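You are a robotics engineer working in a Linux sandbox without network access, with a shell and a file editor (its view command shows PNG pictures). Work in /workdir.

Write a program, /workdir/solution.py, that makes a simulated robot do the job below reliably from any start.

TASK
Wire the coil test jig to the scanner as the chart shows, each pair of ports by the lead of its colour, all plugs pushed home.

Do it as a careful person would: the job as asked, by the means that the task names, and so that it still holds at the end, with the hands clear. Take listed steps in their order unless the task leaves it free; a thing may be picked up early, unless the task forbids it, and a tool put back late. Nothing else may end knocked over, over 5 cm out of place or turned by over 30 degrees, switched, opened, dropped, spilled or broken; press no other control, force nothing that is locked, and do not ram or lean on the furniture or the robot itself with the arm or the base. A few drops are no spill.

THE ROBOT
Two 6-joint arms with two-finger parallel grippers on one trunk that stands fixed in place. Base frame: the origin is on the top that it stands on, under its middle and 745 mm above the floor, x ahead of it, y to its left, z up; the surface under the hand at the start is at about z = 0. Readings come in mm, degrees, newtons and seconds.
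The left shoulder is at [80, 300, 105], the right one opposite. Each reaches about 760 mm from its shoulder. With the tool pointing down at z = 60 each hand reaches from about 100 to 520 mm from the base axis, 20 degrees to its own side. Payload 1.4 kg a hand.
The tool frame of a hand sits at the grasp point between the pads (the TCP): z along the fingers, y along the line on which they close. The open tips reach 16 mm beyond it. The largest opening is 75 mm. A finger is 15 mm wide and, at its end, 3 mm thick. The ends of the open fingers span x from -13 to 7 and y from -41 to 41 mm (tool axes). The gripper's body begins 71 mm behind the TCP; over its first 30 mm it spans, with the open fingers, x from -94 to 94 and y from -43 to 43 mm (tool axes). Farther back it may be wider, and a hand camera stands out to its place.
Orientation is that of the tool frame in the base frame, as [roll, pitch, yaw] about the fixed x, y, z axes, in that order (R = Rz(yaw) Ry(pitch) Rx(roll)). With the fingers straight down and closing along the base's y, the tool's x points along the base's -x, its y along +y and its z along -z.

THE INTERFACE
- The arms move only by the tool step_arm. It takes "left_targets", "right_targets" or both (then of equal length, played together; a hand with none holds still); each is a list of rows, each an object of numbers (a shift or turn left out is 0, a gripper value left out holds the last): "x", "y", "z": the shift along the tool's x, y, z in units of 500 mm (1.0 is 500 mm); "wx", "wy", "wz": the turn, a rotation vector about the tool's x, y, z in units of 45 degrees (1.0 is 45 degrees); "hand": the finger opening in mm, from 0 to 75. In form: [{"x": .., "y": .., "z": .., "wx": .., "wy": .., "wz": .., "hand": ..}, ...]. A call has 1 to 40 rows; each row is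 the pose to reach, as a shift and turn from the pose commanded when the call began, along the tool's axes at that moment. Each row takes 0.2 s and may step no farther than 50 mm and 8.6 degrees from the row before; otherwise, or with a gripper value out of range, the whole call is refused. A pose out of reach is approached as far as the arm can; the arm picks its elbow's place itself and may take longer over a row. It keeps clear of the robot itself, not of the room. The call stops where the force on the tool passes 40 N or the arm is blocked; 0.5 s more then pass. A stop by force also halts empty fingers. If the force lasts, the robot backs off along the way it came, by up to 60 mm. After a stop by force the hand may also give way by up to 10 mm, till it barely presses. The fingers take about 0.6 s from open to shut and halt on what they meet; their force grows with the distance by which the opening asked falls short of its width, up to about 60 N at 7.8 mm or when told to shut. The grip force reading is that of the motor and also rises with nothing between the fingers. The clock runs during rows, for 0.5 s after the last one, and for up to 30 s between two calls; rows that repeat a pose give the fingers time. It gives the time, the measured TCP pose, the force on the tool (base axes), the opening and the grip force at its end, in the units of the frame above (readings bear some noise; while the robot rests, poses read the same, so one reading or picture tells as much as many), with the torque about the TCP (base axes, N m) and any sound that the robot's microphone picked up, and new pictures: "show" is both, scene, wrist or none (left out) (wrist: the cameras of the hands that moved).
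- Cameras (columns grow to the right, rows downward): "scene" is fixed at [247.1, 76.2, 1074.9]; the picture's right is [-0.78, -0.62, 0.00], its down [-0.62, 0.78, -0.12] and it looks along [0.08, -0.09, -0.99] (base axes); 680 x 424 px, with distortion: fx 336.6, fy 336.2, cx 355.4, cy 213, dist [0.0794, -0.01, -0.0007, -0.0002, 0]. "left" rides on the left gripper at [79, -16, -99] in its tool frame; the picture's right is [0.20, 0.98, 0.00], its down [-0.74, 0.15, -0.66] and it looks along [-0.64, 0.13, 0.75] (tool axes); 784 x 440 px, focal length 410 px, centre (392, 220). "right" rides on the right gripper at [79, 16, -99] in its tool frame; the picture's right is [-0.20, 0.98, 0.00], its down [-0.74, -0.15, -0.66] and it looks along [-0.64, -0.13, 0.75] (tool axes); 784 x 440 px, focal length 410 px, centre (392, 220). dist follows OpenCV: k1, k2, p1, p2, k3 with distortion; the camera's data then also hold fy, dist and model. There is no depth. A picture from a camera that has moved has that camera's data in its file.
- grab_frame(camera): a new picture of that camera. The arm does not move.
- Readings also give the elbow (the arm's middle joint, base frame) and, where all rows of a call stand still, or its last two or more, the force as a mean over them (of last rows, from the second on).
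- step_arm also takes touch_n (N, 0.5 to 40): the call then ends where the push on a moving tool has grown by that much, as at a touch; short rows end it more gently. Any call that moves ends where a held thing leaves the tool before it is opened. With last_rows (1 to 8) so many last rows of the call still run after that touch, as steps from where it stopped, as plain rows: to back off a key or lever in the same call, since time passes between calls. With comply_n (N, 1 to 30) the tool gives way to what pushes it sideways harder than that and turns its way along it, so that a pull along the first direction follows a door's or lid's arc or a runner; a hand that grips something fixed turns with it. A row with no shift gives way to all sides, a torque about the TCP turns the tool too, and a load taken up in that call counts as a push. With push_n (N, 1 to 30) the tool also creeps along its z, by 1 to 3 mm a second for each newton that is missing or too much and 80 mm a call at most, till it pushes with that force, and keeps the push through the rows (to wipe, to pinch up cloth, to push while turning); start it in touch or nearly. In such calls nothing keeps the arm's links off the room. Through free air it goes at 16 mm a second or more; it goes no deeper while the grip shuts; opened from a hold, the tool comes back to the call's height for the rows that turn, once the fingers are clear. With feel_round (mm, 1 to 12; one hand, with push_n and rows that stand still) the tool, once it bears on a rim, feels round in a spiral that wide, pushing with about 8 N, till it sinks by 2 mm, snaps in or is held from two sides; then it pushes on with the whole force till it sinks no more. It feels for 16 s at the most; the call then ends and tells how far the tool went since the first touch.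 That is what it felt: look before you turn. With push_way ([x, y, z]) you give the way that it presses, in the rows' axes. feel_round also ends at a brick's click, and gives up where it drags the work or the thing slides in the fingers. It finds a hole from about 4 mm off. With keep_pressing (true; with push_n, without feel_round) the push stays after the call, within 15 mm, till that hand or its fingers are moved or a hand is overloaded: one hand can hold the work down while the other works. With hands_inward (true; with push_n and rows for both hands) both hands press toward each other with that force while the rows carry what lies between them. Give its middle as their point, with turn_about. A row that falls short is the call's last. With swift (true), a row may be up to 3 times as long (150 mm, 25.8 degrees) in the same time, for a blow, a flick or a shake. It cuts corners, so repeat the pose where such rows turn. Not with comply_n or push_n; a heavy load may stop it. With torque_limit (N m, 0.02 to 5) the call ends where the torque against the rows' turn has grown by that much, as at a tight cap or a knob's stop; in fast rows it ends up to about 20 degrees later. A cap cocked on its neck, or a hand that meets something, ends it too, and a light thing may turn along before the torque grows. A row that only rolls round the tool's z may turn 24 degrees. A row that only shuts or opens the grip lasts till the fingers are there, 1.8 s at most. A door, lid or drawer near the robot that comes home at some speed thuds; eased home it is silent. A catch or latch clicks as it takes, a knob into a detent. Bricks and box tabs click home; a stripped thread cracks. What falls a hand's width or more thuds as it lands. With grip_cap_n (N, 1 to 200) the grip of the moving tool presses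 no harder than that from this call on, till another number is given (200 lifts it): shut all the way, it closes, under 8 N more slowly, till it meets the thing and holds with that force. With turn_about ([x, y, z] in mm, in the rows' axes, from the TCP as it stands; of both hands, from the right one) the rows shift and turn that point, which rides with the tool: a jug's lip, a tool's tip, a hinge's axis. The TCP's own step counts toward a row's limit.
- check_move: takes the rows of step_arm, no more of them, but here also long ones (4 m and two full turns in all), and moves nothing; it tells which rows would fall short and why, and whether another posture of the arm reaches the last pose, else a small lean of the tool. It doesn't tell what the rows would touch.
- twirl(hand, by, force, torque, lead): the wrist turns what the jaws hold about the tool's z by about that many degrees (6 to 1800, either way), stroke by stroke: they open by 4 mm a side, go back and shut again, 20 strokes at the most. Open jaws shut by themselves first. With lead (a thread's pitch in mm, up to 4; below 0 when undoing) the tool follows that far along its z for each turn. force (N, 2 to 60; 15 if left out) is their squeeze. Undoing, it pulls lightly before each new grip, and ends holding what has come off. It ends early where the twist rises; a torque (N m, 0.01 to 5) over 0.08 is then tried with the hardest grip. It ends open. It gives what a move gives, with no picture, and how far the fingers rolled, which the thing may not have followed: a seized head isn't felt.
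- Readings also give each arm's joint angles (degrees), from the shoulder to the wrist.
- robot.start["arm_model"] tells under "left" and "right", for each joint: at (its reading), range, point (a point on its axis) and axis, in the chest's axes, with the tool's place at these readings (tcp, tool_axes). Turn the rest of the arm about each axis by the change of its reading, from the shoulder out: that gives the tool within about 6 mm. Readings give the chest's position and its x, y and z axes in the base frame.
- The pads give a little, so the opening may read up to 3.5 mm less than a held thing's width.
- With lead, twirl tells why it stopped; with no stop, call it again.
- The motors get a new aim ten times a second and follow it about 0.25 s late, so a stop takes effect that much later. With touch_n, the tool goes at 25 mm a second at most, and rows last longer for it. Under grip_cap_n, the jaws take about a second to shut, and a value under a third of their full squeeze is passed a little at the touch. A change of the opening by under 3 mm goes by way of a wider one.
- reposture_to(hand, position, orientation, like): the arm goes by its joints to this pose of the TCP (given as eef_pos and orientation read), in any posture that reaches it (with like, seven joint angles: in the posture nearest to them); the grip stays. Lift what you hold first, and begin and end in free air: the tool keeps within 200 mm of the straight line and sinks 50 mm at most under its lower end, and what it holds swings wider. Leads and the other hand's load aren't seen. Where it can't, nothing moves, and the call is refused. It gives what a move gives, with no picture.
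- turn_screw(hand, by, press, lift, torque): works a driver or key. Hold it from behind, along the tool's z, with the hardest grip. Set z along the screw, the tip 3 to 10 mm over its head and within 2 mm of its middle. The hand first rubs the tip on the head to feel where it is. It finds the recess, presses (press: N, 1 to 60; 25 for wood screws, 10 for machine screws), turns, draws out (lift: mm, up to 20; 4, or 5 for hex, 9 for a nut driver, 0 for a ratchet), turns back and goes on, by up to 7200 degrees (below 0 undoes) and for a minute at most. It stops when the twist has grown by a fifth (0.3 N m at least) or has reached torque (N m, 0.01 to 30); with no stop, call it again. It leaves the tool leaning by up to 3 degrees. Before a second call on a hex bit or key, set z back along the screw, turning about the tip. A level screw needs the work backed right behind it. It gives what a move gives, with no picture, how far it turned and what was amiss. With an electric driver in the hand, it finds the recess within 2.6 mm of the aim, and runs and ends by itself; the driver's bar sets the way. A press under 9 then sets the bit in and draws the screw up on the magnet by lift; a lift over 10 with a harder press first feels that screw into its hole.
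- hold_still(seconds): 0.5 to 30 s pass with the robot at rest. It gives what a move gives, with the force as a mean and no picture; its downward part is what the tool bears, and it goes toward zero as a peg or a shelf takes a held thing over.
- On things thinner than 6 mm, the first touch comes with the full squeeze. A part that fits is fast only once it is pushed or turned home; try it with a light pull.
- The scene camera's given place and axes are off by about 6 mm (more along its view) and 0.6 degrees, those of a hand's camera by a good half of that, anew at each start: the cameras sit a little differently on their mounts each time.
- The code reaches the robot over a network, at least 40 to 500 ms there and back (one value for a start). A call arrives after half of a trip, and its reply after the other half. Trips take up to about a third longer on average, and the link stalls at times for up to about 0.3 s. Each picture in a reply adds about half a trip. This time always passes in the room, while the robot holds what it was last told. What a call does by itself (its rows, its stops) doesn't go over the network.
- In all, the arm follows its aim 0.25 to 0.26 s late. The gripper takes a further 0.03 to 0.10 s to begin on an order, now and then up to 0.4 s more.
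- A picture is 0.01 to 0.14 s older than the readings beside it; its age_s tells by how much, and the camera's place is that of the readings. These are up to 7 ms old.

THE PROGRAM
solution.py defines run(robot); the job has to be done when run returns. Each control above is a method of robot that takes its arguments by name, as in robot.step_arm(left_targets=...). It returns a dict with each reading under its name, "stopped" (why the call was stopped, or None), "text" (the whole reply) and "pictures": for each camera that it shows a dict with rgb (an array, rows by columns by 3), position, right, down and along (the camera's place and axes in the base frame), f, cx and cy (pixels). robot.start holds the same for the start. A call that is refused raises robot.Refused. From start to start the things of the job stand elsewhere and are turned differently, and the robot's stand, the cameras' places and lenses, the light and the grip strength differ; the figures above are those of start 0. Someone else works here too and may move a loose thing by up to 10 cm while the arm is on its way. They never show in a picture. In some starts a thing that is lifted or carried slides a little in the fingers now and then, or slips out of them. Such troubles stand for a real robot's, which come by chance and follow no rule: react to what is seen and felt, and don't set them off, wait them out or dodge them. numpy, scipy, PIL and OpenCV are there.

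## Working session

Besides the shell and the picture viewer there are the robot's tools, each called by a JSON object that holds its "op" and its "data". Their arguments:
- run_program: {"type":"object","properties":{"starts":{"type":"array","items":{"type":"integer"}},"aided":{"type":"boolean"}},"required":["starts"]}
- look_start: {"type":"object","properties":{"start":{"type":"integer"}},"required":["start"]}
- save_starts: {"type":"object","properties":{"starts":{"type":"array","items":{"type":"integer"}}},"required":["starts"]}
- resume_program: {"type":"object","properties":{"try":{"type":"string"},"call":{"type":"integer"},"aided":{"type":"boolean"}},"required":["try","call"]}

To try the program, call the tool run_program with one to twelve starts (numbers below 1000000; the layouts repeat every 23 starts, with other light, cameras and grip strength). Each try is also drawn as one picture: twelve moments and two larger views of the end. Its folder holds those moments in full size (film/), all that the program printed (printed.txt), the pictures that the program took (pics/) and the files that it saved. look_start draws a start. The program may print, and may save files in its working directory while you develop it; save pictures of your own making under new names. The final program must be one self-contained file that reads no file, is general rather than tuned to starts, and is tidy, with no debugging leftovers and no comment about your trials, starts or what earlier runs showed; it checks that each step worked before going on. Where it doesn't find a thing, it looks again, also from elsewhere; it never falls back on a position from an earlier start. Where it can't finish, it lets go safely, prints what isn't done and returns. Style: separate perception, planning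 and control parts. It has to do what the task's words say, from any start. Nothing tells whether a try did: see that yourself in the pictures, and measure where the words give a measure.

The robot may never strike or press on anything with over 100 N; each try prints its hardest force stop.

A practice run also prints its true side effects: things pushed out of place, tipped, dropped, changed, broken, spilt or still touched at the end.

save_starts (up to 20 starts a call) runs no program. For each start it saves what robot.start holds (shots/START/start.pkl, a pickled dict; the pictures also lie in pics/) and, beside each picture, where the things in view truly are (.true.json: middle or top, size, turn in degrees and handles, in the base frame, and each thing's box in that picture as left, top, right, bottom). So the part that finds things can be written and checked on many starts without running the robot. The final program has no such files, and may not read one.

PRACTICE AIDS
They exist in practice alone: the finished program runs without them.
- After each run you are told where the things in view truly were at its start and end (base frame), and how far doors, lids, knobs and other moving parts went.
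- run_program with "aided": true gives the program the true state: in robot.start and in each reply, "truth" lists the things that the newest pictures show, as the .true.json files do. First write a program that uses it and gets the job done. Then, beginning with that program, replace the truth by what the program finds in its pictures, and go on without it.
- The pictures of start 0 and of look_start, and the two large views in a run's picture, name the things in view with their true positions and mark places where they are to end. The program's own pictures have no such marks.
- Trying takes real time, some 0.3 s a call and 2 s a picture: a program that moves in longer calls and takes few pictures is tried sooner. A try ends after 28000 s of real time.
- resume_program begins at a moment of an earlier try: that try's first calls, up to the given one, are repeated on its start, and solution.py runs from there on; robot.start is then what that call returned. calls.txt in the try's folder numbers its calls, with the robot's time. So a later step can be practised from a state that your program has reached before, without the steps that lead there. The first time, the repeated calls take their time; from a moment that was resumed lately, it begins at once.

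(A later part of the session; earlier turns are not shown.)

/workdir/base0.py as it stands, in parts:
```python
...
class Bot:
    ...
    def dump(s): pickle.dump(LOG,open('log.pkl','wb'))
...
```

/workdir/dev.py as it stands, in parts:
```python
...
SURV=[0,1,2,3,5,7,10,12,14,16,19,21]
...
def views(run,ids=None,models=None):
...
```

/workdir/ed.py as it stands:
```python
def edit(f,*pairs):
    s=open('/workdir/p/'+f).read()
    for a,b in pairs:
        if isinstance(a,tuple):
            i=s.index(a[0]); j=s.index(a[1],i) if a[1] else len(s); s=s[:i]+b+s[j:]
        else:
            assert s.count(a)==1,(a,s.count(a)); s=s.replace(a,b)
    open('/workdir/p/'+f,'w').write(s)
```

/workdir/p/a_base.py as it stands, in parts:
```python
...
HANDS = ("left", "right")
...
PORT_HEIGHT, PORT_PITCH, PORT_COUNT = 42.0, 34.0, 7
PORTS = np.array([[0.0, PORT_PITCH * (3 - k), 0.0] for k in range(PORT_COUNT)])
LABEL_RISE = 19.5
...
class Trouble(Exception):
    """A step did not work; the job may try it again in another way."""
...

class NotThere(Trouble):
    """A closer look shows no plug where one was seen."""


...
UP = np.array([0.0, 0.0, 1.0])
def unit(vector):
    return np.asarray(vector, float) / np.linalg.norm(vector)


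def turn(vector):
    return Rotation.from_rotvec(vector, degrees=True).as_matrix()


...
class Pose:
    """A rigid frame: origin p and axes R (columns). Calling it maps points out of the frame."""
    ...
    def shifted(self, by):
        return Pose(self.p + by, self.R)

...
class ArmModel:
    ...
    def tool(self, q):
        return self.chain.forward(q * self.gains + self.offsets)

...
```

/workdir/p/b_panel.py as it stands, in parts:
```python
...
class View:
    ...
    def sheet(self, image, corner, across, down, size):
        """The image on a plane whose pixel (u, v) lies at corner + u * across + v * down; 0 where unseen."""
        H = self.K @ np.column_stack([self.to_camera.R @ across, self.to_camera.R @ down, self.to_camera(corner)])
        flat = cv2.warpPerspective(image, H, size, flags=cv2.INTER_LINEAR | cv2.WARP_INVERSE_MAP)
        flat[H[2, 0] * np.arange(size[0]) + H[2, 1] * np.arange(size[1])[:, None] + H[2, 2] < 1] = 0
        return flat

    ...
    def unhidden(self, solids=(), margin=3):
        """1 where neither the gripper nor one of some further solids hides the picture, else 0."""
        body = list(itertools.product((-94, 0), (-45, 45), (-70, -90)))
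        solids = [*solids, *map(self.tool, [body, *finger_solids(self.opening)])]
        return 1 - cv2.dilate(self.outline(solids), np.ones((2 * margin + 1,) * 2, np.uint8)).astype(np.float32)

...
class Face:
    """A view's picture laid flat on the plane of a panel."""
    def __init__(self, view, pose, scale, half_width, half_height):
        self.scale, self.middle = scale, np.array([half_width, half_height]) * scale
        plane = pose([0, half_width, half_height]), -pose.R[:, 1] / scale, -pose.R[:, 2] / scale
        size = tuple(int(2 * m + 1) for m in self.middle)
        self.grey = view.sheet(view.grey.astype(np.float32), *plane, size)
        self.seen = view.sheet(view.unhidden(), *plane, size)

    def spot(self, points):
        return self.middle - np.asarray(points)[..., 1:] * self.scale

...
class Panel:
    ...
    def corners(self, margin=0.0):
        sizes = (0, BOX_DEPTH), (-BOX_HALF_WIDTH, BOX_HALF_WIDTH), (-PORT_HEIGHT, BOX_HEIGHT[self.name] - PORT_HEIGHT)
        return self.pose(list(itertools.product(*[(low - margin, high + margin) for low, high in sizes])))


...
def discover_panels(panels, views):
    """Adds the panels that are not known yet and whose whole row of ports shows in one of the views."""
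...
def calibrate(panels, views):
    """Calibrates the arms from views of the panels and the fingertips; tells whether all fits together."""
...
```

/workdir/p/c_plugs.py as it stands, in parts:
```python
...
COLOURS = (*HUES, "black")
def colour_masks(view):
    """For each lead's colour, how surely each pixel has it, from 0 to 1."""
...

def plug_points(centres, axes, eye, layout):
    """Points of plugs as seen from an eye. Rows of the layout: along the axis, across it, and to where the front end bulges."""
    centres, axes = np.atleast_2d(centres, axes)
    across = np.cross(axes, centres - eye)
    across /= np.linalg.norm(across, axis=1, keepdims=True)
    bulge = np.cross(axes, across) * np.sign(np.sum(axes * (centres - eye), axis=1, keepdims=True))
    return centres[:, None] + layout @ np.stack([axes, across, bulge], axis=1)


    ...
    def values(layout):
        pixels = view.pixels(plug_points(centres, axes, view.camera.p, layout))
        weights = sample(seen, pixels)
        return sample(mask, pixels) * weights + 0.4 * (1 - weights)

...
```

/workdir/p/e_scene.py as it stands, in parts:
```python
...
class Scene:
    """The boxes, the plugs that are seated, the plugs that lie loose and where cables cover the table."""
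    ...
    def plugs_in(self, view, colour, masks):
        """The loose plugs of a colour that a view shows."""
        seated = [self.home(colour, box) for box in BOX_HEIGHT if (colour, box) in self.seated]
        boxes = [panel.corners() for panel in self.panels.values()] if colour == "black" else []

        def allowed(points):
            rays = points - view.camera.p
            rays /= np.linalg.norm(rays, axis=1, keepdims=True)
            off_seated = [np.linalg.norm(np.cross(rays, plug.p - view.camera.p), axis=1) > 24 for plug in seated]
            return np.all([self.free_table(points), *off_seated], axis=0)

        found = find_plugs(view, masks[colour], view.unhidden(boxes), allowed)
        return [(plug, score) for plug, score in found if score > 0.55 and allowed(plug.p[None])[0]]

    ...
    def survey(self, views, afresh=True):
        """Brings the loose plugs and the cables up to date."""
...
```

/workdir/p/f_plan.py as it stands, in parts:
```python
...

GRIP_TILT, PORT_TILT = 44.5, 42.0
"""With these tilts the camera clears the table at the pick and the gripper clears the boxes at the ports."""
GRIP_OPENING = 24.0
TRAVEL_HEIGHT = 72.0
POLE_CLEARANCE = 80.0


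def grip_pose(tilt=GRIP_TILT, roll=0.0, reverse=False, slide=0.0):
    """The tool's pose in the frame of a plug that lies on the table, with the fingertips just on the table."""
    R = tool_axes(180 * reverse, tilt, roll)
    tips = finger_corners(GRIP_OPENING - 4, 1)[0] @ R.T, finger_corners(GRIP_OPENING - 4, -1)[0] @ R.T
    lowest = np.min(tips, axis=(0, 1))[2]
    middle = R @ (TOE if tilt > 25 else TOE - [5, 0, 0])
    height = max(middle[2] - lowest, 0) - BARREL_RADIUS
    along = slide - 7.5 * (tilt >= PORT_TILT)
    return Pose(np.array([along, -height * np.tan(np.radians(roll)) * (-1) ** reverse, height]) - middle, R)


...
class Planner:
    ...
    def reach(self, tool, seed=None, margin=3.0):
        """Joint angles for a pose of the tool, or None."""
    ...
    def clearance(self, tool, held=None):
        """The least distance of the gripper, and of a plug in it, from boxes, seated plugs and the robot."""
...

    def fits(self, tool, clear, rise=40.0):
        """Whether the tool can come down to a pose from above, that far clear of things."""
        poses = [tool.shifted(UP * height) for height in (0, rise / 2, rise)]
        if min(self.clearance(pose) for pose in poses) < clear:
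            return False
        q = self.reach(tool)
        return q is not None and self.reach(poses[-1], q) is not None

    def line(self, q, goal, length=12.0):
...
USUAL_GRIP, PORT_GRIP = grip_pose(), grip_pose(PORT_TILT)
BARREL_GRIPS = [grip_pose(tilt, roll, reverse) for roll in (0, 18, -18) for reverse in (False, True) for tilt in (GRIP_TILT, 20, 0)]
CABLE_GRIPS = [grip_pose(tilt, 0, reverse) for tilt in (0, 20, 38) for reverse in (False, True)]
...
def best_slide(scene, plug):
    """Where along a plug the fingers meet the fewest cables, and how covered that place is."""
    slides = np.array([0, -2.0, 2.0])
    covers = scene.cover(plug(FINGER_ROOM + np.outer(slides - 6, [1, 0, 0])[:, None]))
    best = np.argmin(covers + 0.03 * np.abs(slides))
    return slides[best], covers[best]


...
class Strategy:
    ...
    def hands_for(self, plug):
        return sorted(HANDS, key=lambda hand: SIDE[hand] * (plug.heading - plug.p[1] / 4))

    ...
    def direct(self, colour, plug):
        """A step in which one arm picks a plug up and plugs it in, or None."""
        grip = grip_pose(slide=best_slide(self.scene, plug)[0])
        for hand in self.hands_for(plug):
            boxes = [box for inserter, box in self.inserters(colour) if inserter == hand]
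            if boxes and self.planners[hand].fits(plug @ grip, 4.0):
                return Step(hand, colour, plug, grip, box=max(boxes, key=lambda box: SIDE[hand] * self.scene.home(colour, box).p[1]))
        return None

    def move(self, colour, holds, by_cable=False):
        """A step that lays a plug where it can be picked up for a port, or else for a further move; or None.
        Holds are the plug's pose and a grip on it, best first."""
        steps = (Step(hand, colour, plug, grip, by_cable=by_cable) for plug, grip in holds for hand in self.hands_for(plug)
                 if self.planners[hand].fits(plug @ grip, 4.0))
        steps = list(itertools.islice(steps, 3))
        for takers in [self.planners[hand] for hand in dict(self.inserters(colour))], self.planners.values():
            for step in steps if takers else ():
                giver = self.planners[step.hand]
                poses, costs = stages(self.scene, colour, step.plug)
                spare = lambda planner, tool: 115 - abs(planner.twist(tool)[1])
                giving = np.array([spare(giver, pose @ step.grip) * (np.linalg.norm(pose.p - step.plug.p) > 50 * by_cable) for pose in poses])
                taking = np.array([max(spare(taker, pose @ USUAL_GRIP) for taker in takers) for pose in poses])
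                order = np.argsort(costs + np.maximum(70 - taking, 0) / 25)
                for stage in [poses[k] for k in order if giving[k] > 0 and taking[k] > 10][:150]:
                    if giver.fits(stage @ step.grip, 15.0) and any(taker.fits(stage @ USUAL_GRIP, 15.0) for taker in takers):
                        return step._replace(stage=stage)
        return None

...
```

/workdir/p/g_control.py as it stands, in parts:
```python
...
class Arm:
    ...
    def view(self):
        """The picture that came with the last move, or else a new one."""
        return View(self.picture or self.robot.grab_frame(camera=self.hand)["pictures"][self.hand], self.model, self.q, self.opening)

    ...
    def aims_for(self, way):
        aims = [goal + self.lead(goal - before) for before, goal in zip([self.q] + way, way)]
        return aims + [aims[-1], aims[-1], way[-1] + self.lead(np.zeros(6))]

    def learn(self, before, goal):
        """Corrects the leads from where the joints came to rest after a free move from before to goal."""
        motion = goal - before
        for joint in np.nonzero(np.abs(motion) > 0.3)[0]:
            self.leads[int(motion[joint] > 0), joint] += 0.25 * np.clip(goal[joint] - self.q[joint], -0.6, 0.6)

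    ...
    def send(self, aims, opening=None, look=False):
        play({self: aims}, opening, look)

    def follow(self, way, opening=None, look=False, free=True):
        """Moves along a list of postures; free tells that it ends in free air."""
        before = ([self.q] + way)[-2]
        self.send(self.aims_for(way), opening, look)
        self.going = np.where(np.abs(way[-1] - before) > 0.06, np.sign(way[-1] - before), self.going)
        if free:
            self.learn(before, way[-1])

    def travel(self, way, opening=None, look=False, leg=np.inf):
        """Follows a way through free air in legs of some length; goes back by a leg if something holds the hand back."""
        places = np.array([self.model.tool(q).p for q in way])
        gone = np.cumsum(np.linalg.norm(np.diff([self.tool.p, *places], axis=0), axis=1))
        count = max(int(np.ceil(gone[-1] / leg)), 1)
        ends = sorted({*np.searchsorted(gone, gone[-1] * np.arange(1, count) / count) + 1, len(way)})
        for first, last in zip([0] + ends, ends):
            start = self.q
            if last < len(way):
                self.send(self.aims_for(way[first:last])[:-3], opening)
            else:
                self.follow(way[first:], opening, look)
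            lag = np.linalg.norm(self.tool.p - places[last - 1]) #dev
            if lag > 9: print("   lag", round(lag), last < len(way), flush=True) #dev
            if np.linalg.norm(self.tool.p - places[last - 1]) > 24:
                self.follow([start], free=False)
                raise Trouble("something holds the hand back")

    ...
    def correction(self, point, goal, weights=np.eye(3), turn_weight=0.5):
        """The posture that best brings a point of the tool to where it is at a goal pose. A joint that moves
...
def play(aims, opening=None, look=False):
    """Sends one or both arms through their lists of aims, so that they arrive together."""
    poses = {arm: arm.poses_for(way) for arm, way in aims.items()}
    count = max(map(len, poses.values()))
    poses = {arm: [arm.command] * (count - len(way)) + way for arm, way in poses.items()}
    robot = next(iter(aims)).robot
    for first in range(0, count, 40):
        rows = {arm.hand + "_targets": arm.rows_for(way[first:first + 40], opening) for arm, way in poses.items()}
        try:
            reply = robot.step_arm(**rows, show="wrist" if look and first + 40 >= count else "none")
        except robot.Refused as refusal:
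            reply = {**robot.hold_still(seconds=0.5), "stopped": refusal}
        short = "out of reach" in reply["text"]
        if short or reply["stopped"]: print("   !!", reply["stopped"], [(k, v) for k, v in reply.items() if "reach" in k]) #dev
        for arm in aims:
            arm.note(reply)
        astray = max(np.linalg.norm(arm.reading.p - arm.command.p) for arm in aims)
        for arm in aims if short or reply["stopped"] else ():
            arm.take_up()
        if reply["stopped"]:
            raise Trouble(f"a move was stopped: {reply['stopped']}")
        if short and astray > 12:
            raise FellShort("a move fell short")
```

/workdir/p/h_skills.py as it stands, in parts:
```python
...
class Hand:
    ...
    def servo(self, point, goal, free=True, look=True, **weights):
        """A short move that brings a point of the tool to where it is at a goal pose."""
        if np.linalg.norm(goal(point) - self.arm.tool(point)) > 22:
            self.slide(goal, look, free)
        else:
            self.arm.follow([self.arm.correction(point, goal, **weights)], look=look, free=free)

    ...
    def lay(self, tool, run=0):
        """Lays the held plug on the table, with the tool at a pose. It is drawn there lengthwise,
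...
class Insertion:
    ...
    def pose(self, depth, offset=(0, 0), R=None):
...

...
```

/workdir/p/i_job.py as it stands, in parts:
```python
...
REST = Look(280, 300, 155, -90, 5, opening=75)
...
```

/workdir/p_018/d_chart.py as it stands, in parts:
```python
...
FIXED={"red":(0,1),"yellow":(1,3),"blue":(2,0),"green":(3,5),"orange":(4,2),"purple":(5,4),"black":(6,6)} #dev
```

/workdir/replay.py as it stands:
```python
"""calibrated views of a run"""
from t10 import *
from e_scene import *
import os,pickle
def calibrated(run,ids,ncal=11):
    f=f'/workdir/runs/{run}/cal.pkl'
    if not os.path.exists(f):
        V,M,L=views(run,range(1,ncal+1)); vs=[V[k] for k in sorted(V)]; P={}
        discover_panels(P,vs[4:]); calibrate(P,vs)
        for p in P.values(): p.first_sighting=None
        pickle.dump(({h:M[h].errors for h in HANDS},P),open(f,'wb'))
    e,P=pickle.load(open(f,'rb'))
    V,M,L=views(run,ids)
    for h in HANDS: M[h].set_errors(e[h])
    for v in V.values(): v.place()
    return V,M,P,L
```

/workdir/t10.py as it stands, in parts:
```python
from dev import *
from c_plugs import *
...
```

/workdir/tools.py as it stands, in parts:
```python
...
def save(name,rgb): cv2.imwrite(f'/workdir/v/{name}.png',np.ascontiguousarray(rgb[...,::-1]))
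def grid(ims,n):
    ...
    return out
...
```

```bash
cd /workdir; export OMP_NUM_THREADS=1; rm -rf p_019; cp -r p p_019; cat > e1.py <<'E'
from ed import edit
edit('a_base.py',('''class NotThere(Trouble):''','''class Bumped(Trouble):
    """A move was stopped by the force on the tool."""


class NotThere(Trouble):'''))
edit('g_control.py',
(('    def follow(self, way','    def travel('),'''    def follow(self, way, opening=None, look=False, free=True):
        """Moves along a list of postures; free tells that it ends in free air."""
        before = ([self.q] + way)[-2]
        self.send(self.aims_for(way), opening, look)
        self.going = np.where(np.abs(way[-1] - before) > 0.06, np.sign(way[-1] - before), self.going)
        if free:
            self.learn(before, way[-1])

    def creep(self, way, look=False):
        """Follows a way slowly, since it may end against something."""
        fine = []
        for before, after in zip([self.q] + way, way):
            length = np.linalg.norm(self.model.tool(after).p - self.model.tool(before).p)
            fine += list(np.linspace(before, after, int(length / 3.5) + 2)[1:])
        with contextlib.suppress(Bumped):
            self.follow(fine, look=look, free=False)

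'''),
('''            raise Trouble(f"a move was stopped: {reply['stopped']}")''','''            raise (Bumped if "force" in str(reply["stopped"]) else Trouble)(f"a move was stopped: {reply['stopped']}")'''))
edit('h_skills.py',
('''        if free:
            self.arm.travel(way, look=look)
        else:
            self.arm.follow(way, look=look, free=False)
''','''        (self.arm.travel if free else self.arm.creep)(way, look=look)
'''),
('''            self.arm.follow([self.arm.correction(point, goal, **weights)], look=look, free=free)''','''            (self.arm.follow if free else self.arm.creep)([self.arm.correction(point, goal, **weights)], look=look)'''))
edit('f_plan.py',
('POLE_CLEARANCE = 80.0','POLE_CLEARANCE = 94.0'),
('''    def fits(self, tool, clear, rise=40.0):
        """Whether the tool can come down to a pose from above, that far clear of things."""
        poses = [tool.shifted(UP * height) for height in (0, rise / 2, rise)]
        if min(self.clearance(pose) for pose in poses) < clear:
            return False
        q = self.reach(tool)
        return q is not None and self.reach(poses[-1], q) is not None
''','''    def fits(self, tool, clear, margin=3.0):
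        """Whether the tool can come down to a pose from above, that far clear of things and of the joints' limits."""
        poses = [tool.shifted(UP * height) for height in (0, 20, 40)]
        if min(self.clearance(pose) for pose in poses) < clear:
            return False
        q = self.reach(tool, margin=margin)
        return q is not None and self.reach(poses[-1], q) is not None
'''),
('''    along = slide - 7.5 * (tilt >= PORT_TILT)''','''    along = slide - 7.5 * (tilt in PLUGGING_TILTS)'''),
('''GRIP_TILT, PORT_TILT = 44.5, 42.0
"""With these tilts the camera clears the table at the pick and the gripper clears the boxes at the ports."""''',
'''PLUGGING_TILTS, PORT_TILT = (44.5, 42.5, 40.5), 42.0
"""With these tilts, best first, the camera clears the table at the pick and the gripper clears the boxes at the ports."""'''),
('def grip_pose(tilt=GRIP_TILT,','def grip_pose(tilt=PLUGGING_TILTS[0],'),
('for tilt in (GRIP_TILT, 20, 0)]','for tilt in (PLUGGING_TILTS[0], 20, 0)]'),
('''        grip = grip_pose(slide=best_slide(self.scene, plug)[0])
        for hand in self.hands_for(plug):
            boxes''','''        for tilt, hand in itertools.product(PLUGGING_TILTS, self.hands_for(plug)):
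            grip = grip_pose(tilt, slide=best_slide(self.scene, plug)[0])
            boxes'''),
('any(taker.fits(stage @ USUAL_GRIP, 15.0) for taker in takers)','any(taker.fits(stage @ USUAL_GRIP, 15.0, 7.0) for taker in takers)'),
)
edit('c_plugs.py',
('''def plug_points(centres''','''def covered_by_others(masks, colour):
    """How surely each pixel shows a lead of another colour."""
    return np.max([mask ** 3 for other, mask in masks.items() if other != colour], axis=0)


def plug_points(centres'''))
edit('e_scene.py',
('''view.unhidden(boxes), allowed)''','''view.unhidden(boxes) * (1 - covered_by_others(masks, colour)), allowed)'''))
E
python e1.py; grep -n "GRIP_TILT" p/*.py; cat > w3.py <<'E'
# detection on REST surveys of finished runs, with and without occlusion handling
from replay import *
import e_scene, re, glob
from d_chart import FIXED
orig=e_scene.covered_by_others
for run,ids in (('019_start12',[49,50,52]),('019_start0',[11]),('019_start2',[11,179]),('019_start21',[11,116])):
    V,M,P,L=calibrated(run,ids)
    for k,v in V.items():
        m=colour_masks(v); out=[]
        for f in (lambda m,c:0, orig):
            e_scene.covered_by_others=f
            sc=Scene(); sc.panels=P; sc.wiring={c:dict(jig=a,scanner=b) for c,(a,b) in FIXED.items()}
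            out.append(' '.join(c[:3]+''.join('(%d,%d,%d;%.2f)'%(*p.p[:2],p.heading,s) for p,s in sc.plugs_in(v,c,m)) for c in COLOURS))
        print(run,k); print('  ',out[0]); print('  ',out[1])
E
python w3.py
```

```text
019_start12 (49, 'right')
   red(351,111,79;0.90)(379,106,79;0.89) ora(260,255,-91;0.93)(289,254,-91;0.91) yel(357,-52,69;0.66) gre(375,239,-90;0.73)(403,238,-91;0.72) blu(250,177,-66;0.95)(224,166,-66;0.92) pur(347,250,-91;0.83)(319,250,-91;0.79) bla(233,54,111;0.84)(259,63,111;0.77)
   red(351,111,79;0.90)(379,106,79;0.89) ora(260,255,-91;0.93)(289,254,-91;0.91) yel gre(375,239,-90;0.71)(403,238,-90;0.70) blu(250,177,-66;0.94)(224,166,-66;0.91) pur(347,250,-91;0.83)(319,250,-91;0.79) bla(233,54,111;0.84)(259,63,111;0.77)
019_start12 (49, 'left')
   red(375,104,82;1.02)(347,109,81;1.00) ora(285,254,-91;0.99)(257,254,-92;0.99) yel(339,-59,79;0.64) gre(371,239,-88;0.99)(400,239,-88;0.98) blu(246,174,-67;0.97)(221,162,-65;0.69) pur(316,251,-90;1.00)(344,251,-88;0.99) bla(256,64,111;0.94)(229,53,111;0.92)
   red(375,104,82;1.00)(347,109,81;1.00) ora(285,254,-91;0.99)(257,254,-92;0.98) yel(345,-64,57;0.62) gre(371,239,-88;0.98)(400,238,-87;0.97) blu(246,174,-67;0.97)(221,162,-65;0.69) pur(316,251,-90;0.99)(344,251,-88;0.99) bla(256,64,111;0.94)(229,53,111;0.92)
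019_start12 (50, 'right')
   red ora(256,256,-91;0.95) yel gre blu(246,177,-66;0.96)(220,165,-65;0.96) pur bla(226,63,114;0.87)(255,64,110;0.83)
   red ora(256,256,-91;0.95) yel(346,-63,58;0.66) gre blu(220,165,-65;0.95)(246,177,-66;0.94) pur bla(226,63,114;0.87)(255,64,110;0.83)
019_start12 (52, 'right')
   red(374,106,79;0.90)(347,112,79;0.87) ora yel gre(399,239,-91;0.83)(371,239,-91;0.79) blu pur bla(229,58,113;0.89)(255,65,109;0.81)
   red(374,106,79;0.90)(347,112,79;0.87) ora yel(346,-63,59;0.64) gre(399,239,-91;0.83)(371,239,-91;0.79) blu pur bla(229,58,113;0.89)(255,65,109;0.81)
019_start0 (11, 'right')
   red ora yel gre blu pur bla
   red ora yel gre blu pur bla
019_start0 (11, 'left')
   red ora yel gre blu pur bla
   red ora yel gre blu pur bla
019_start2 (11, 'right')
   red ora yel gre(400,52,-86;1.02) blu pur bla
   red ora yel gre(400,52,-86;0.94) blu pur bla
019_start2 (11, 'left')
   red ora yel gre(400,52,-77;0.99) blu pur bla
   red ora yel gre(400,52,-77;0.94) blu pur bla
019_start2 (179, 'right')
   red(242,-108,104;0.72)(272,-105,102;0.59) ora(242,13,-95;0.97)(217,-11,-84;0.95) yel(423,234,2;0.72) gre blu pur bla(243,-184,101;0.91)(450,425,80;0.61)
   red(242,-108,104;0.73)(272,-105,102;0.62) ora(242,13,-95;0.97)(217,-11,-84;0.95) yel(423,234,2;0.71) gre(369,51,-93;0.57) blu pur bla(243,-184,101;0.91)(450,425,80;0.61)
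019_start2 (179, 'left')
   red(270,-110,102;0.91)(238,-111,101;0.90) ora(240,7,-97;0.91)(215,-19,-86;0.91) yel gre(397,50,-79;0.87)(367,52,-91;0.79) blu pur(424,-60,3;0.97) bla(240,-186,101;0.91)(212,-194,100;0.90)
   red(270,-110,102;0.91)(238,-110,103;0.91) ora(240,7,-97;0.91)(215,-19,-86;0.91) yel gre(397,50,-79;0.83)(367,52,-91;0.78) blu pur(424,-60,3;0.97) bla(212,-194,100;0.90)(240,-189,101;0.87)
019_start21 (11, 'right')
   red ora yel gre blu pur bla
   red ora yel gre blu pur bla
019_start21 (11, 'left')
   red ora yel gre blu pur bla
   red ora yel gre blu pur bla
019_start21 (116, 'right')
   red(450,285,0;1.00) ora(246,-4,-77;0.96)(197,-14,-86;0.76) yel(394,-298,46;0.96) gre(283,-27,-90;0.90)(310,-29,-78;0.62) blu(73,-77,-81;1.00) pur(370,-39,-52;1.02)(243,-71,-101;1.02) bla(272,-137,116;0.79)(248,-153,117;0.76)
   red(450,285,0;0.99) ora(246,-4,-77;0.89)(197,-14,-86;0.75) yel(394,-298,46;0.93) gre(283,-27,-90;0.86)(310,-29,-78;0.62) blu(73,-77,-81;1.00) pur(243,-71,-101;1.01)(370,-39,-52;1.01) bla(272,-137,116;0.79)(248,-153,117;0.76)
019_start21 (116, 'left')
   red ora(246,-8,-77;0.90)(196,-32,-93;0.64) yel(389,-308,37;0.87) gre(309,-33,-77;0.90)(282,-31,-89;0.61) blu pur(370,-43,-49;0.93)(242,-79,-103;0.89) bla(270,-140,116;0.90)(246,-156,118;0.88)
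   red ora(246,-8,-77;0.82)(196,-32,-93;0.64) yel(388,-308,37;0.76) gre(309,-33,-77;0.86)(282,-30,-89;0.65) blu pur(370,-43,-49;0.91)(242,-79,-103;0.88) bla(270,-140,116;0.90)(246,-156,118;0.88)
```

```bash
cd /workdir; export OMP_NUM_THREADS=1; cat > w4.py <<'E'
from t10 import *
import itertools
from scipy.optimize import least_squares
# triangulate the colour bars
for s in SURV:
    V,M,P=survey(s,ids=[4,8,9])
    out=[]
    for c in ('red','yellow','blue','green','orange','purple'):
        rays=[]
        for k,v in V.items():
            m=(colour_masks(v)[c]>.6).astype(np.uint8); m=cv2.morphologyEx(m,cv2.MORPH_CLOSE,np.ones((5,5),np.uint8)); m=cv2.morphologyEx(m,cv2.MORPH_OPEN,np.ones((8,8),np.uint8))
            n,lab,st,cen=cv2.connectedComponentsWithStats(m); un=v.unhidden(margin=12)
            for j in np.argsort(-st[1:,4])[:3]+1:
                if st[j,4]>500 and un[lab==j].min()>0 and st[j,0]>2 and st[j,0]+st[j,2]<782 and 2.<st[j,2]/st[j,3]<6:
                    d=unit(v.camera.R@np.linalg.solve(v.K,[*cen[j],1])); p=v.camera.p+d*(650-v.camera.p[0])/d[0]
                    if p[2]>90 and abs(p[1]-P['jig'].pose.p[1]+140)<250: rays.append((v.camera.p,d)); break
        if len(rays)>=3:
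            r=least_squares(lambda x:np.concatenate([np.cross(x-p,d) for p,d in rays]),[650,0,200],loss='cauchy',f_scale=2); out.append(c[0]+str(r.x.round().astype(int).tolist()))
    print(s,P['jig'].pose.p[:2].round(),P['scanner'].pose.p[:2].round(),*out)
E
python w4.py
```

```text
0 [428.  75.] [ 446. -204.] y[739, -106, 249] o[701, -102, 159]
1 [421.  77.] [ 436. -212.] r[730, -122, 280] y[708, -122, 250] g[667, -120, 191] o[682, -130, 154]Traceback (most recent call last):
  File "/workdir/w4.py", line 16, in <module>
    if p[2]>90 and abs(p[1]-P['jig'].pose.p[1]+140)<250: rays.append((v.camera.p,d)); break
                            ~^^^^^^^
KeyError: 'jig'
```

```bash
cd /workdir; export OMP_NUM_THREADS=1; cat > w5.py <<'E'
from replay import *
import pickle
# recalibrate the 015 surveys with the present code
out={}
for s in SURV:
    V,M,L=views(f'015_start{s}',range(1,30)); vs=[V[k] for k in sorted(V)]; P={}
    discover_panels(P,vs); ok=len(P)==2 and calibrate(P,vs)
    for p in P.values(): p.first_sighting=None
    out[s]=({h:M[h].errors for h in HANDS},P); print(s,len(vs),ok,[(n,p.pose.p[:2].round(),round(p.pose.heading,1)) for n,p in P.items()])
pickle.dump(out,open('cal.pkl','wb'))
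E
time python w5.py; python w4.py
```

```text
0 18 True [('jig', array([427.,  73.]), np.float64(1.2)), ('scanner', array([ 445., -206.]), np.float64(0.7))]
1 18 True [('jig', array([423.,  77.]), np.float64(-3.4)), ('scanner', array([ 438., -211.]), np.float64(-0.2))]
2 18 False [('scanner', array([ 449., -207.]), np.float64(1.1))]
3 18 True [('jig', array([442., 112.]), np.float64(-1.0)), ('scanner', array([ 437., -168.]), np.float64(-1.1))]
5 18 True [('jig', array([459., 162.]), np.float64(-4.7)), ('scanner', array([ 437., -118.]), np.float64(-1.2))]
7 18 True [('jig', array([460.,  72.]), np.float64(-1.6)), ('scanner', array([ 445., -208.]), np.float64(0.5))]
10 18 True [('jig', array([444., 172.]), np.float64(1.7)), ('scanner', array([ 457., -116.]), np.float64(-0.7))]
12 18 True [('jig', array([425., 271.]), np.float64(1.0)), ('scanner', array([450., -15.]), np.float64(-0.5))]
14 18 False [('jig', array([422., 266.]), np.float64(5.2))]
16 18 True [('jig', array([445., 188.]), np.float64(5.0)), ('scanner', array([448., -97.]), np.float64(1.7))]
19 18 True [('jig', array([426., 163.]), np.float64(1.5)), ('scanner', array([ 432., -112.]), np.float64(-0.7))]
21 18 False [('jig', array([440.,  82.]), np.float64(6.3)), ('scanner', array([ 439., -203.]), np.float64(1.5))]
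0 [427.  73.] [ 445. -206.] y[740, -110, 251] o[702, -106, 161]
1 [423.  77.] [ 438. -211.] r[734, -122, 281] y[712, -122, 250] g[671, -121, 190] o[667, -132, 159]
real	0m49.192s
user	0m48.755s
sys	0m0.324s
Traceback (most recent call last):
  File "/workdir/w4.py", line 16, in <module>
    if p[2]>90 and abs(p[1]-P['jig'].pose.p[1]+140)<250: rays.append((v.camera.p,d)); break
                            ~^^^^^^^
KeyError: 'jig'
```

```bash
cd /workdir; export OMP_NUM_THREADS=1; cat > w6.py <<'E'
from replay import *
ims=[]
for run in ('019_start0','019_start12'):
    V,M,P,L=calibrated(run,range(5,12))
    ym=(P['jig'].pose.p[1]+P['scanner'].pose.p[1])/2
    for k,v in V.items():
        if k[0] in (6,7,8,9,10):
            down=-turn([0,25,0])@UP; corner=np.array([690,ym+330,200])-down*190
            im=v.sheet(v.rgb,corner,np.array([0,-1.,0])*1.4,down*1.4,(480,260)).copy(); cv2.putText(im,str(k),(3,14),0,.45,(255,0,0),1); ims.append(im)
save('a',grid(ims,4))
E
python w6.py
```

```text
(no output)
```

View /workdir/v/a.png

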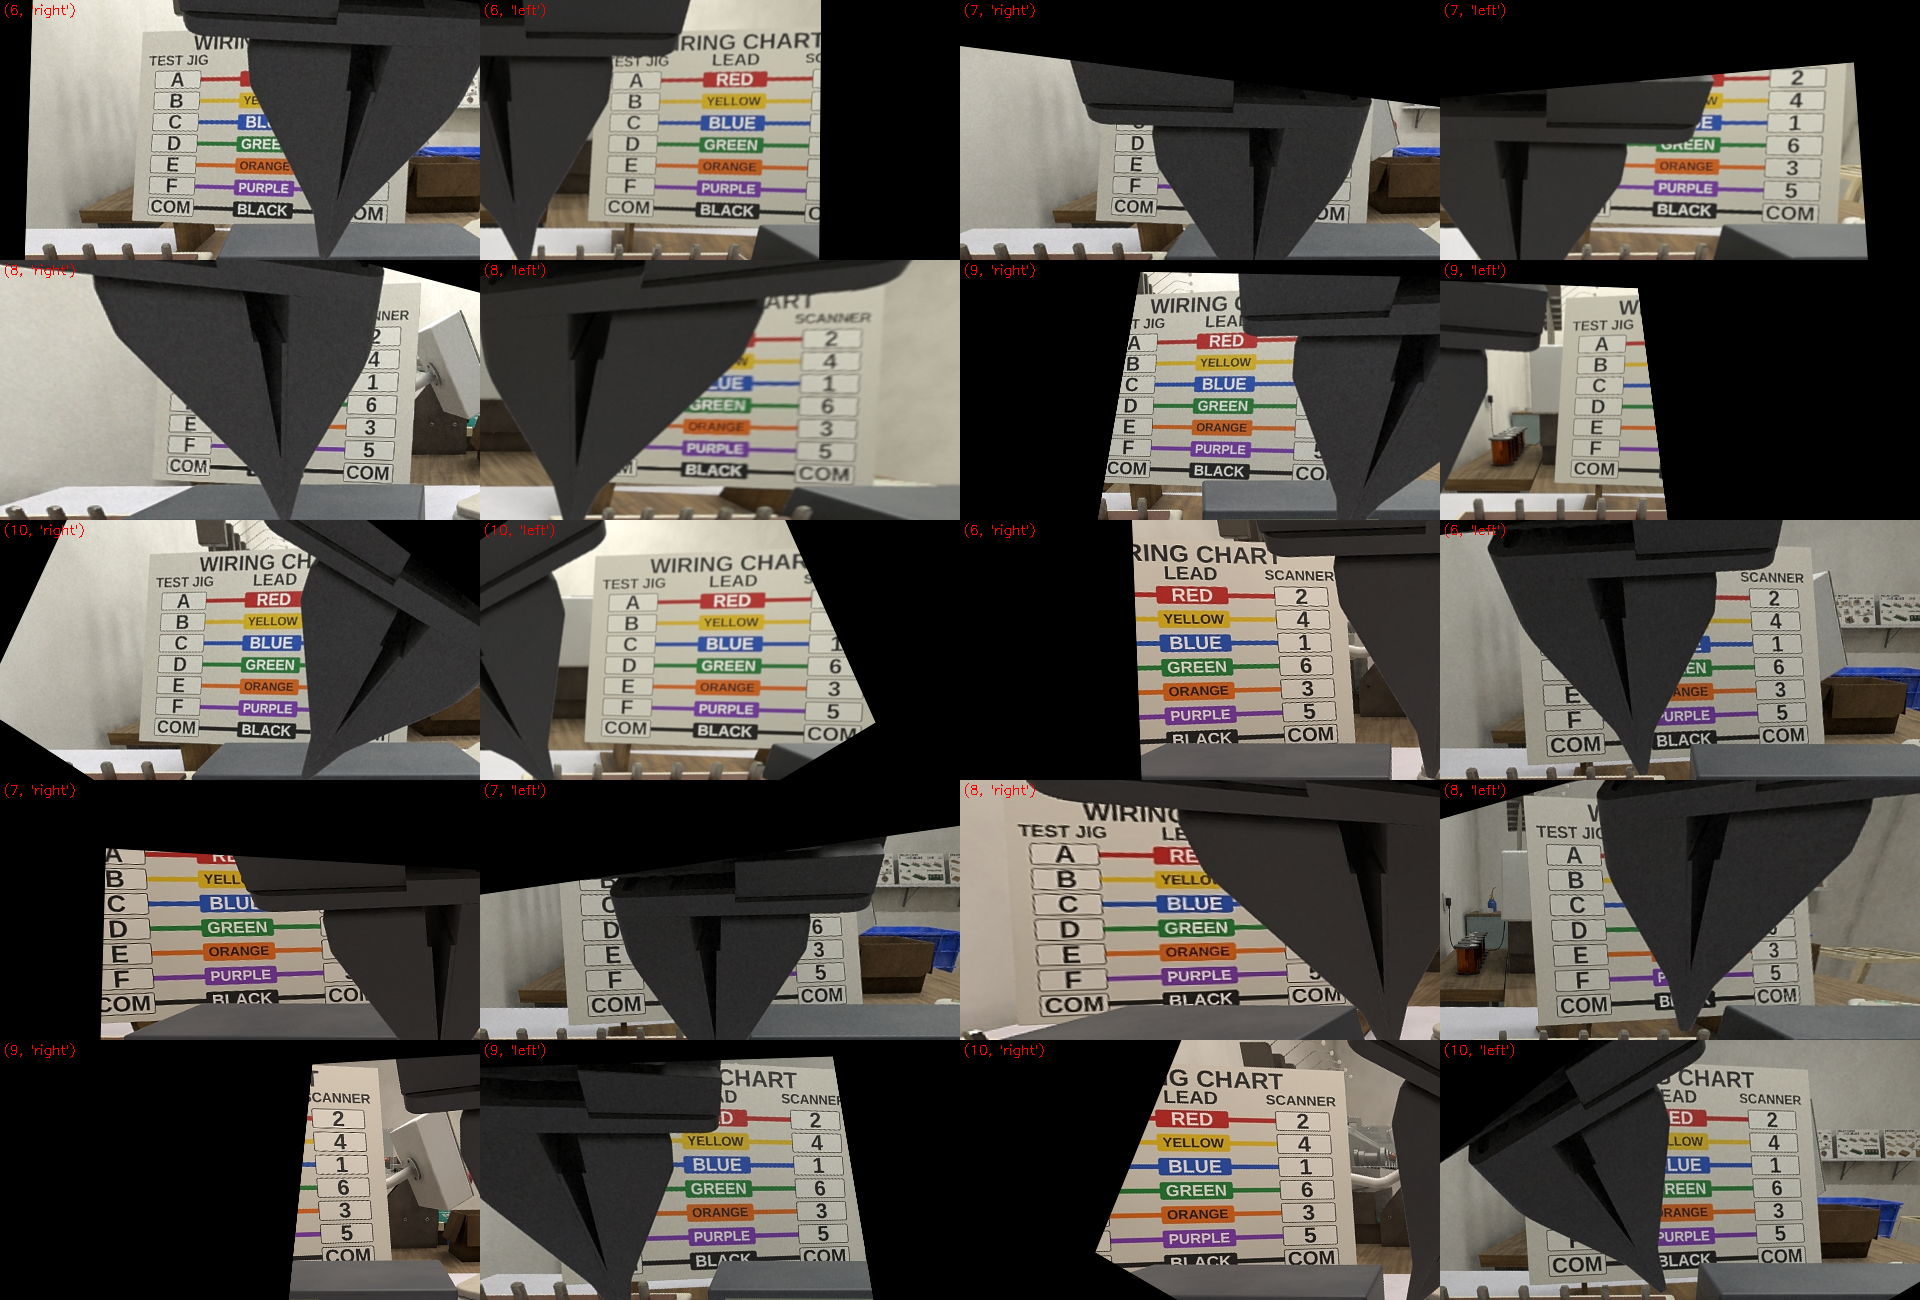

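```bash
cd /workdir; export OMP_NUM_THREADS=1; cat > p/d_chart.py <<'E'
from c_plugs import *
FIXED={"red":(0,1),"yellow":(1,3),"blue":(2,0),"green":(3,5),"orange":(4,2),"purple":(5,4),"black":(6,6)} #dev


# ---------------------------------------------------------------------------------------------
# Perception: the chart
# ---------------------------------------------------------------------------------------------

def label_ink(panel, port):
    """The lettering over a port, cut to its outline: 1 for ink and 0 for ground."""
    size = int(33 * panel.SCALE), int(17 * panel.SCALE)
    patch = cv2.getRectSubPix(panel.face.grey, size, tuple(panel.face.spot(port + [0, 0, LABEL_RISE])))
    ink = (np.median(patch) - patch) * (1 if panel.name == "jig" else -1)
    ink = np.clip(ink / np.percentile(ink, 98), 0, 1).astype(np.float32)
    parts = cv2.connectedComponents((ink > 0.5).astype(np.uint8))[1]
    rows, columns = np.nonzero(np.isin(parts, np.setdiff1d(parts[len(parts) // 2 - 4:len(parts) // 2 + 5, 6:-6], 0)))
    return ink[rows.min():rows.max() + 1, columns.min():columns.max() + 1]


def label_template(ink, height):
    """A label as the chart prints it at some height, with blank paper round it."""
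    width = round(ink.shape[1] * height / ink.shape[0])
    blank = max(2, (round(1.9 * height) - width) // 2)
    return np.pad(-cv2.resize(ink, (width, height), interpolation=cv2.INTER_AREA), ((2, 2), (blank, blank)))


class Chart:
    """Reads the chart: for each colour of line, the label at its left end (jig) and at its right end (scanner).
    The labels are recognised by their likeness to those on the two panels."""

    SCALE, LABEL_HEIGHTS = 0.9, range(13, 22)
    LEAN, BEHIND, HEIGHT = 25.0, 250.0, 200.0
    """Roughly how it stands behind the panels; that serves only to straighten the pictures."""

    def __init__(self, panels):
        self.panels = panels
        self.inks = {name: [label_ink(panel, port) for port in PORTS] for name, panel in panels.items()}
        self.likeness = {name: [] for name in panels}

    def read(self, view):
        """Notes how well each label fits at the ends of each colour's line in a view."""
        x, y, _ = np.mean([panel.pose.p for panel in self.panels.values()], axis=0)
        face = Face(view, Pose((x + self.BEHIND, y, self.HEIGHT), turn([0, self.LEAN, 0])), self.SCALE, 400, 190)
        seen = face.lay(view.unhidden([panel.corners(-8) for panel in self.panels.values()]))
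        masks = colour_masks(view)
        strips = np.array([cv2.blur(face.lay(masks[colour]) * seen, (13, 1)) for colour in COLOURS])
        lines = strips - np.maximum(np.roll(strips, 7, axis=1), np.roll(strips, -7, axis=1)) > 0.55
        for name, side in (("jig", 1), ("scanner", -1)):
            likeness = np.zeros((len(COLOURS), PORT_COUNT))
            for height in self.LABEL_HEIGHTS:
                beside = np.roll(lines, -side * round(2.5 * height), axis=2) & ~np.roll(lines, -side * round(0.9 * height), axis=2) & (seen > 0.5)
                for port, ink in enumerate(self.inks[name] if beside.any() else ()):
                    template = label_template(ink, height)
                    scores = cv2.matchTemplate(face.grey, template, cv2.TM_CCOEFF_NORMED)
                    scores = np.pad(scores, [(size // 2, (size - 1) // 2) for size in template.shape])
                    likeness[:, port] = np.maximum(likeness[:, port], [scores[where].max(initial=0) for where in beside])
            self.likeness[name].append(likeness)

    def ports(self, name):
        """Each colour's port of a box, or None while that is not certain. One of them may follow from the others."""
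        likeness = np.max(self.likeness[name], axis=0)
        ports = linear_sum_assignment(likeness, maximize=True)[1]
        chosen = np.eye(PORT_COUNT, dtype=bool)[ports]
        sure = (likeness[chosen] > 0.75) & (likeness[chosen] > np.max(likeness * ~chosen, axis=1) + 0.02)
        return ports if sure.sum() >= PORT_COUNT - 1 else None

    def wiring(self):
        """For each colour, its port of each box, counted from the left; None while that is not certain."""
        ports = {name: self.ports(name) for name in self.panels}
        if any(row is None for row in ports.values()):
            return None
        return {colour: {name: row[k] for name, row in ports.items()} for k, colour in enumerate(COLOURS)}
E
cat > e1.py <<'E'
from ed import edit
edit('b_panel.py',
(('        plane = pose([0, half_width','    def spot('),'''        plane = pose([0, half_width, half_height]), -pose.R[:, 1] / scale, -pose.R[:, 2] / scale
        self.lay = lambda image: view.sheet(image, *plane, tuple(int(2 * m + 1) for m in self.middle))
        self.grey, self.seen = self.lay(view.grey.astype(np.float32)), self.lay(view.unhidden())

'''))
E
python e1.py
sed -i 's/for p in P.values(): p.first_sighting=None/for p in P.values(): p.first_sighting=None; p.face.lay=None/' replay.py w5.py
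cat > w7.py <<'E'
from replay import *
import time
np.set_printoptions(precision=2)
ims=[]
def test(tag,vs,P,show=False):
    t=time.time(); ch=Chart(P)
    for v in vs: ch.read(v)
    w=ch.wiring(); ok=w and all((w[c]['jig'],w[c]['scanner'])==FIXED[c] for c in COLOURS)
    s=''
    for i,n in enumerate(('jig','scanner')):
        Lk=np.max(ch.likeness[n],axis=0); true=np.eye(7,dtype=bool)[[FIXED[c][i] for c in COLOURS]]
        s+=f' {Lk[true]} gap {(Lk[true]-(Lk*~true).max(1))}'
        if show: print(Lk)
    print(tag,ok,'%.1fs'%(time.time()-t),s)
    ims.extend([np.repeat((255*(1-i))[...,None],3,2).astype(np.uint8) for n in ('jig','scanner') for i in ch.inks[n]])
for run in sys.argv[1:]:
    if run.startswith('015'):
        V,M,P=survey(int(run.split('start')[1]),ids=[4,8,9])
        if len(P)<2: continue
        vs=list(V.values())
    else:
        V,M,P,L=calibrated(run,range(1,12)); vs=[v for v in V.values() if v.camera.R[2,2]>-.6]
    test(run+f' {len(vs)}',vs,P)
save('a',grid([np.pad(i,((4,4),(4,4),(0,0))) for i in ims],14))
E
python w7.py 019_start{0,2,12,21} 018_start{0,2,12,21} 016_start{10,16} 015_start{0,1,3,5,7,19}
```

```text
019_start0 12 True 5.7s  [0.94 0.95 0.95 0.95 0.95 0.93 0.83] gap [0.36 0.13 0.13 0.13 0.18 0.12 0.23] [0.9  0.92 0.93 0.94 0.92 0.92 0.82] gap [0.15 0.16 0.22 0.07 0.19 0.08 0.26]
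019_start2 12 True 5.2s  [0.94 0.94 0.94 0.95 0.95 0.94 0.83] gap [0.36 0.13 0.12 0.15 0.2  0.16 0.23] [0.9  0.91 0.89 0.91 0.91 0.89 0.82] gap [0.16 0.17 0.2  0.06 0.19 0.09 0.26]
019_start12 10 True 4.3s  [0.82 0.95 0.72 0.93 0.84 0.92 0.83] gap [0.22 0.15 0.   0.15 0.21 0.18 0.21] [0.9  0.95 0.93 0.94 0.92 0.93 0.81] gap [0.13 0.18 0.19 0.07 0.19 0.13 0.31]
019_start21 12 True 5.4s  [0.94 0.95 0.94 0.95 0.98 0.97 0.93] gap [0.33 0.15 0.13 0.12 0.24 0.18 0.31] [0.94 0.97 0.96 0.96 0.94 0.94 0.75] gap [0.18 0.19 0.24 0.08 0.24 0.13 0.14]
018_start0 12 True 5.4s  [0.95 0.95 0.95 0.94 0.94 0.94 0.84] gap [0.35 0.13 0.11 0.14 0.19 0.15 0.23] [0.9  0.93 0.93 0.93 0.92 0.92 0.82] gap [0.14 0.17 0.22 0.07 0.17 0.07 0.25]
018_start2 12 True 5.3s  [0.95 0.94 0.94 0.95 0.93 0.93 0.82] gap [0.38 0.13 0.13 0.15 0.2  0.16 0.23] [0.89 0.9  0.9  0.92 0.9  0.89 0.83] gap [0.16 0.16 0.23 0.06 0.17 0.08 0.27]
018_start12 10 True 4.5s  [0.82 0.91 0.82 0.95 0.81 0.91 0.83] gap [0.21 0.14 0.08 0.14 0.19 0.15 0.23] [0.89 0.94 0.93 0.95 0.92 0.9  0.84] gap [0.15 0.17 0.19 0.08 0.23 0.09 0.35]
018_start21 12 True 5.7s  [0.97 0.95 0.93 0.96 0.94 0.97 0.93] gap [0.36 0.16 0.12 0.14 0.21 0.17 0.34] [0.95 0.95 0.94 0.95 0.92 0.91 0.75] gap [0.18 0.17 0.22 0.08 0.22 0.1  0.09]
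016_start10 22 None 10.6s  [0.41 0.73 0.54 0.33 0.41 0.34 0.88] gap [-0.02  0.11 -0.09 -0.06 -0.13 -0.04  0.16] [0.96 0.97 0.97 0.97 0.97 0.95 0.48] gap [ 0.17  0.18  0.23  0.06  0.24  0.12 -0.03]Traceback (most recent call last):
  File "/workdir/w7.py", line 23, in <module>
    test(run+f' {len(vs)}',vs,P)
    ~~~~^^^^^^^^^^^^^^^^^^^^^^^^
  File "/workdir/w7.py", line 7, in test
    for v in vs: ch.read(v)
                 ~~~~~~~^^^
  File "/workdir/p/d_chart.py", line 52, in read
    for port, ink in enumerate(self.inks[name] if beside.any() else ()):
                               ~~~~~~~~~^^^^^^
KeyError: 'jig'
```

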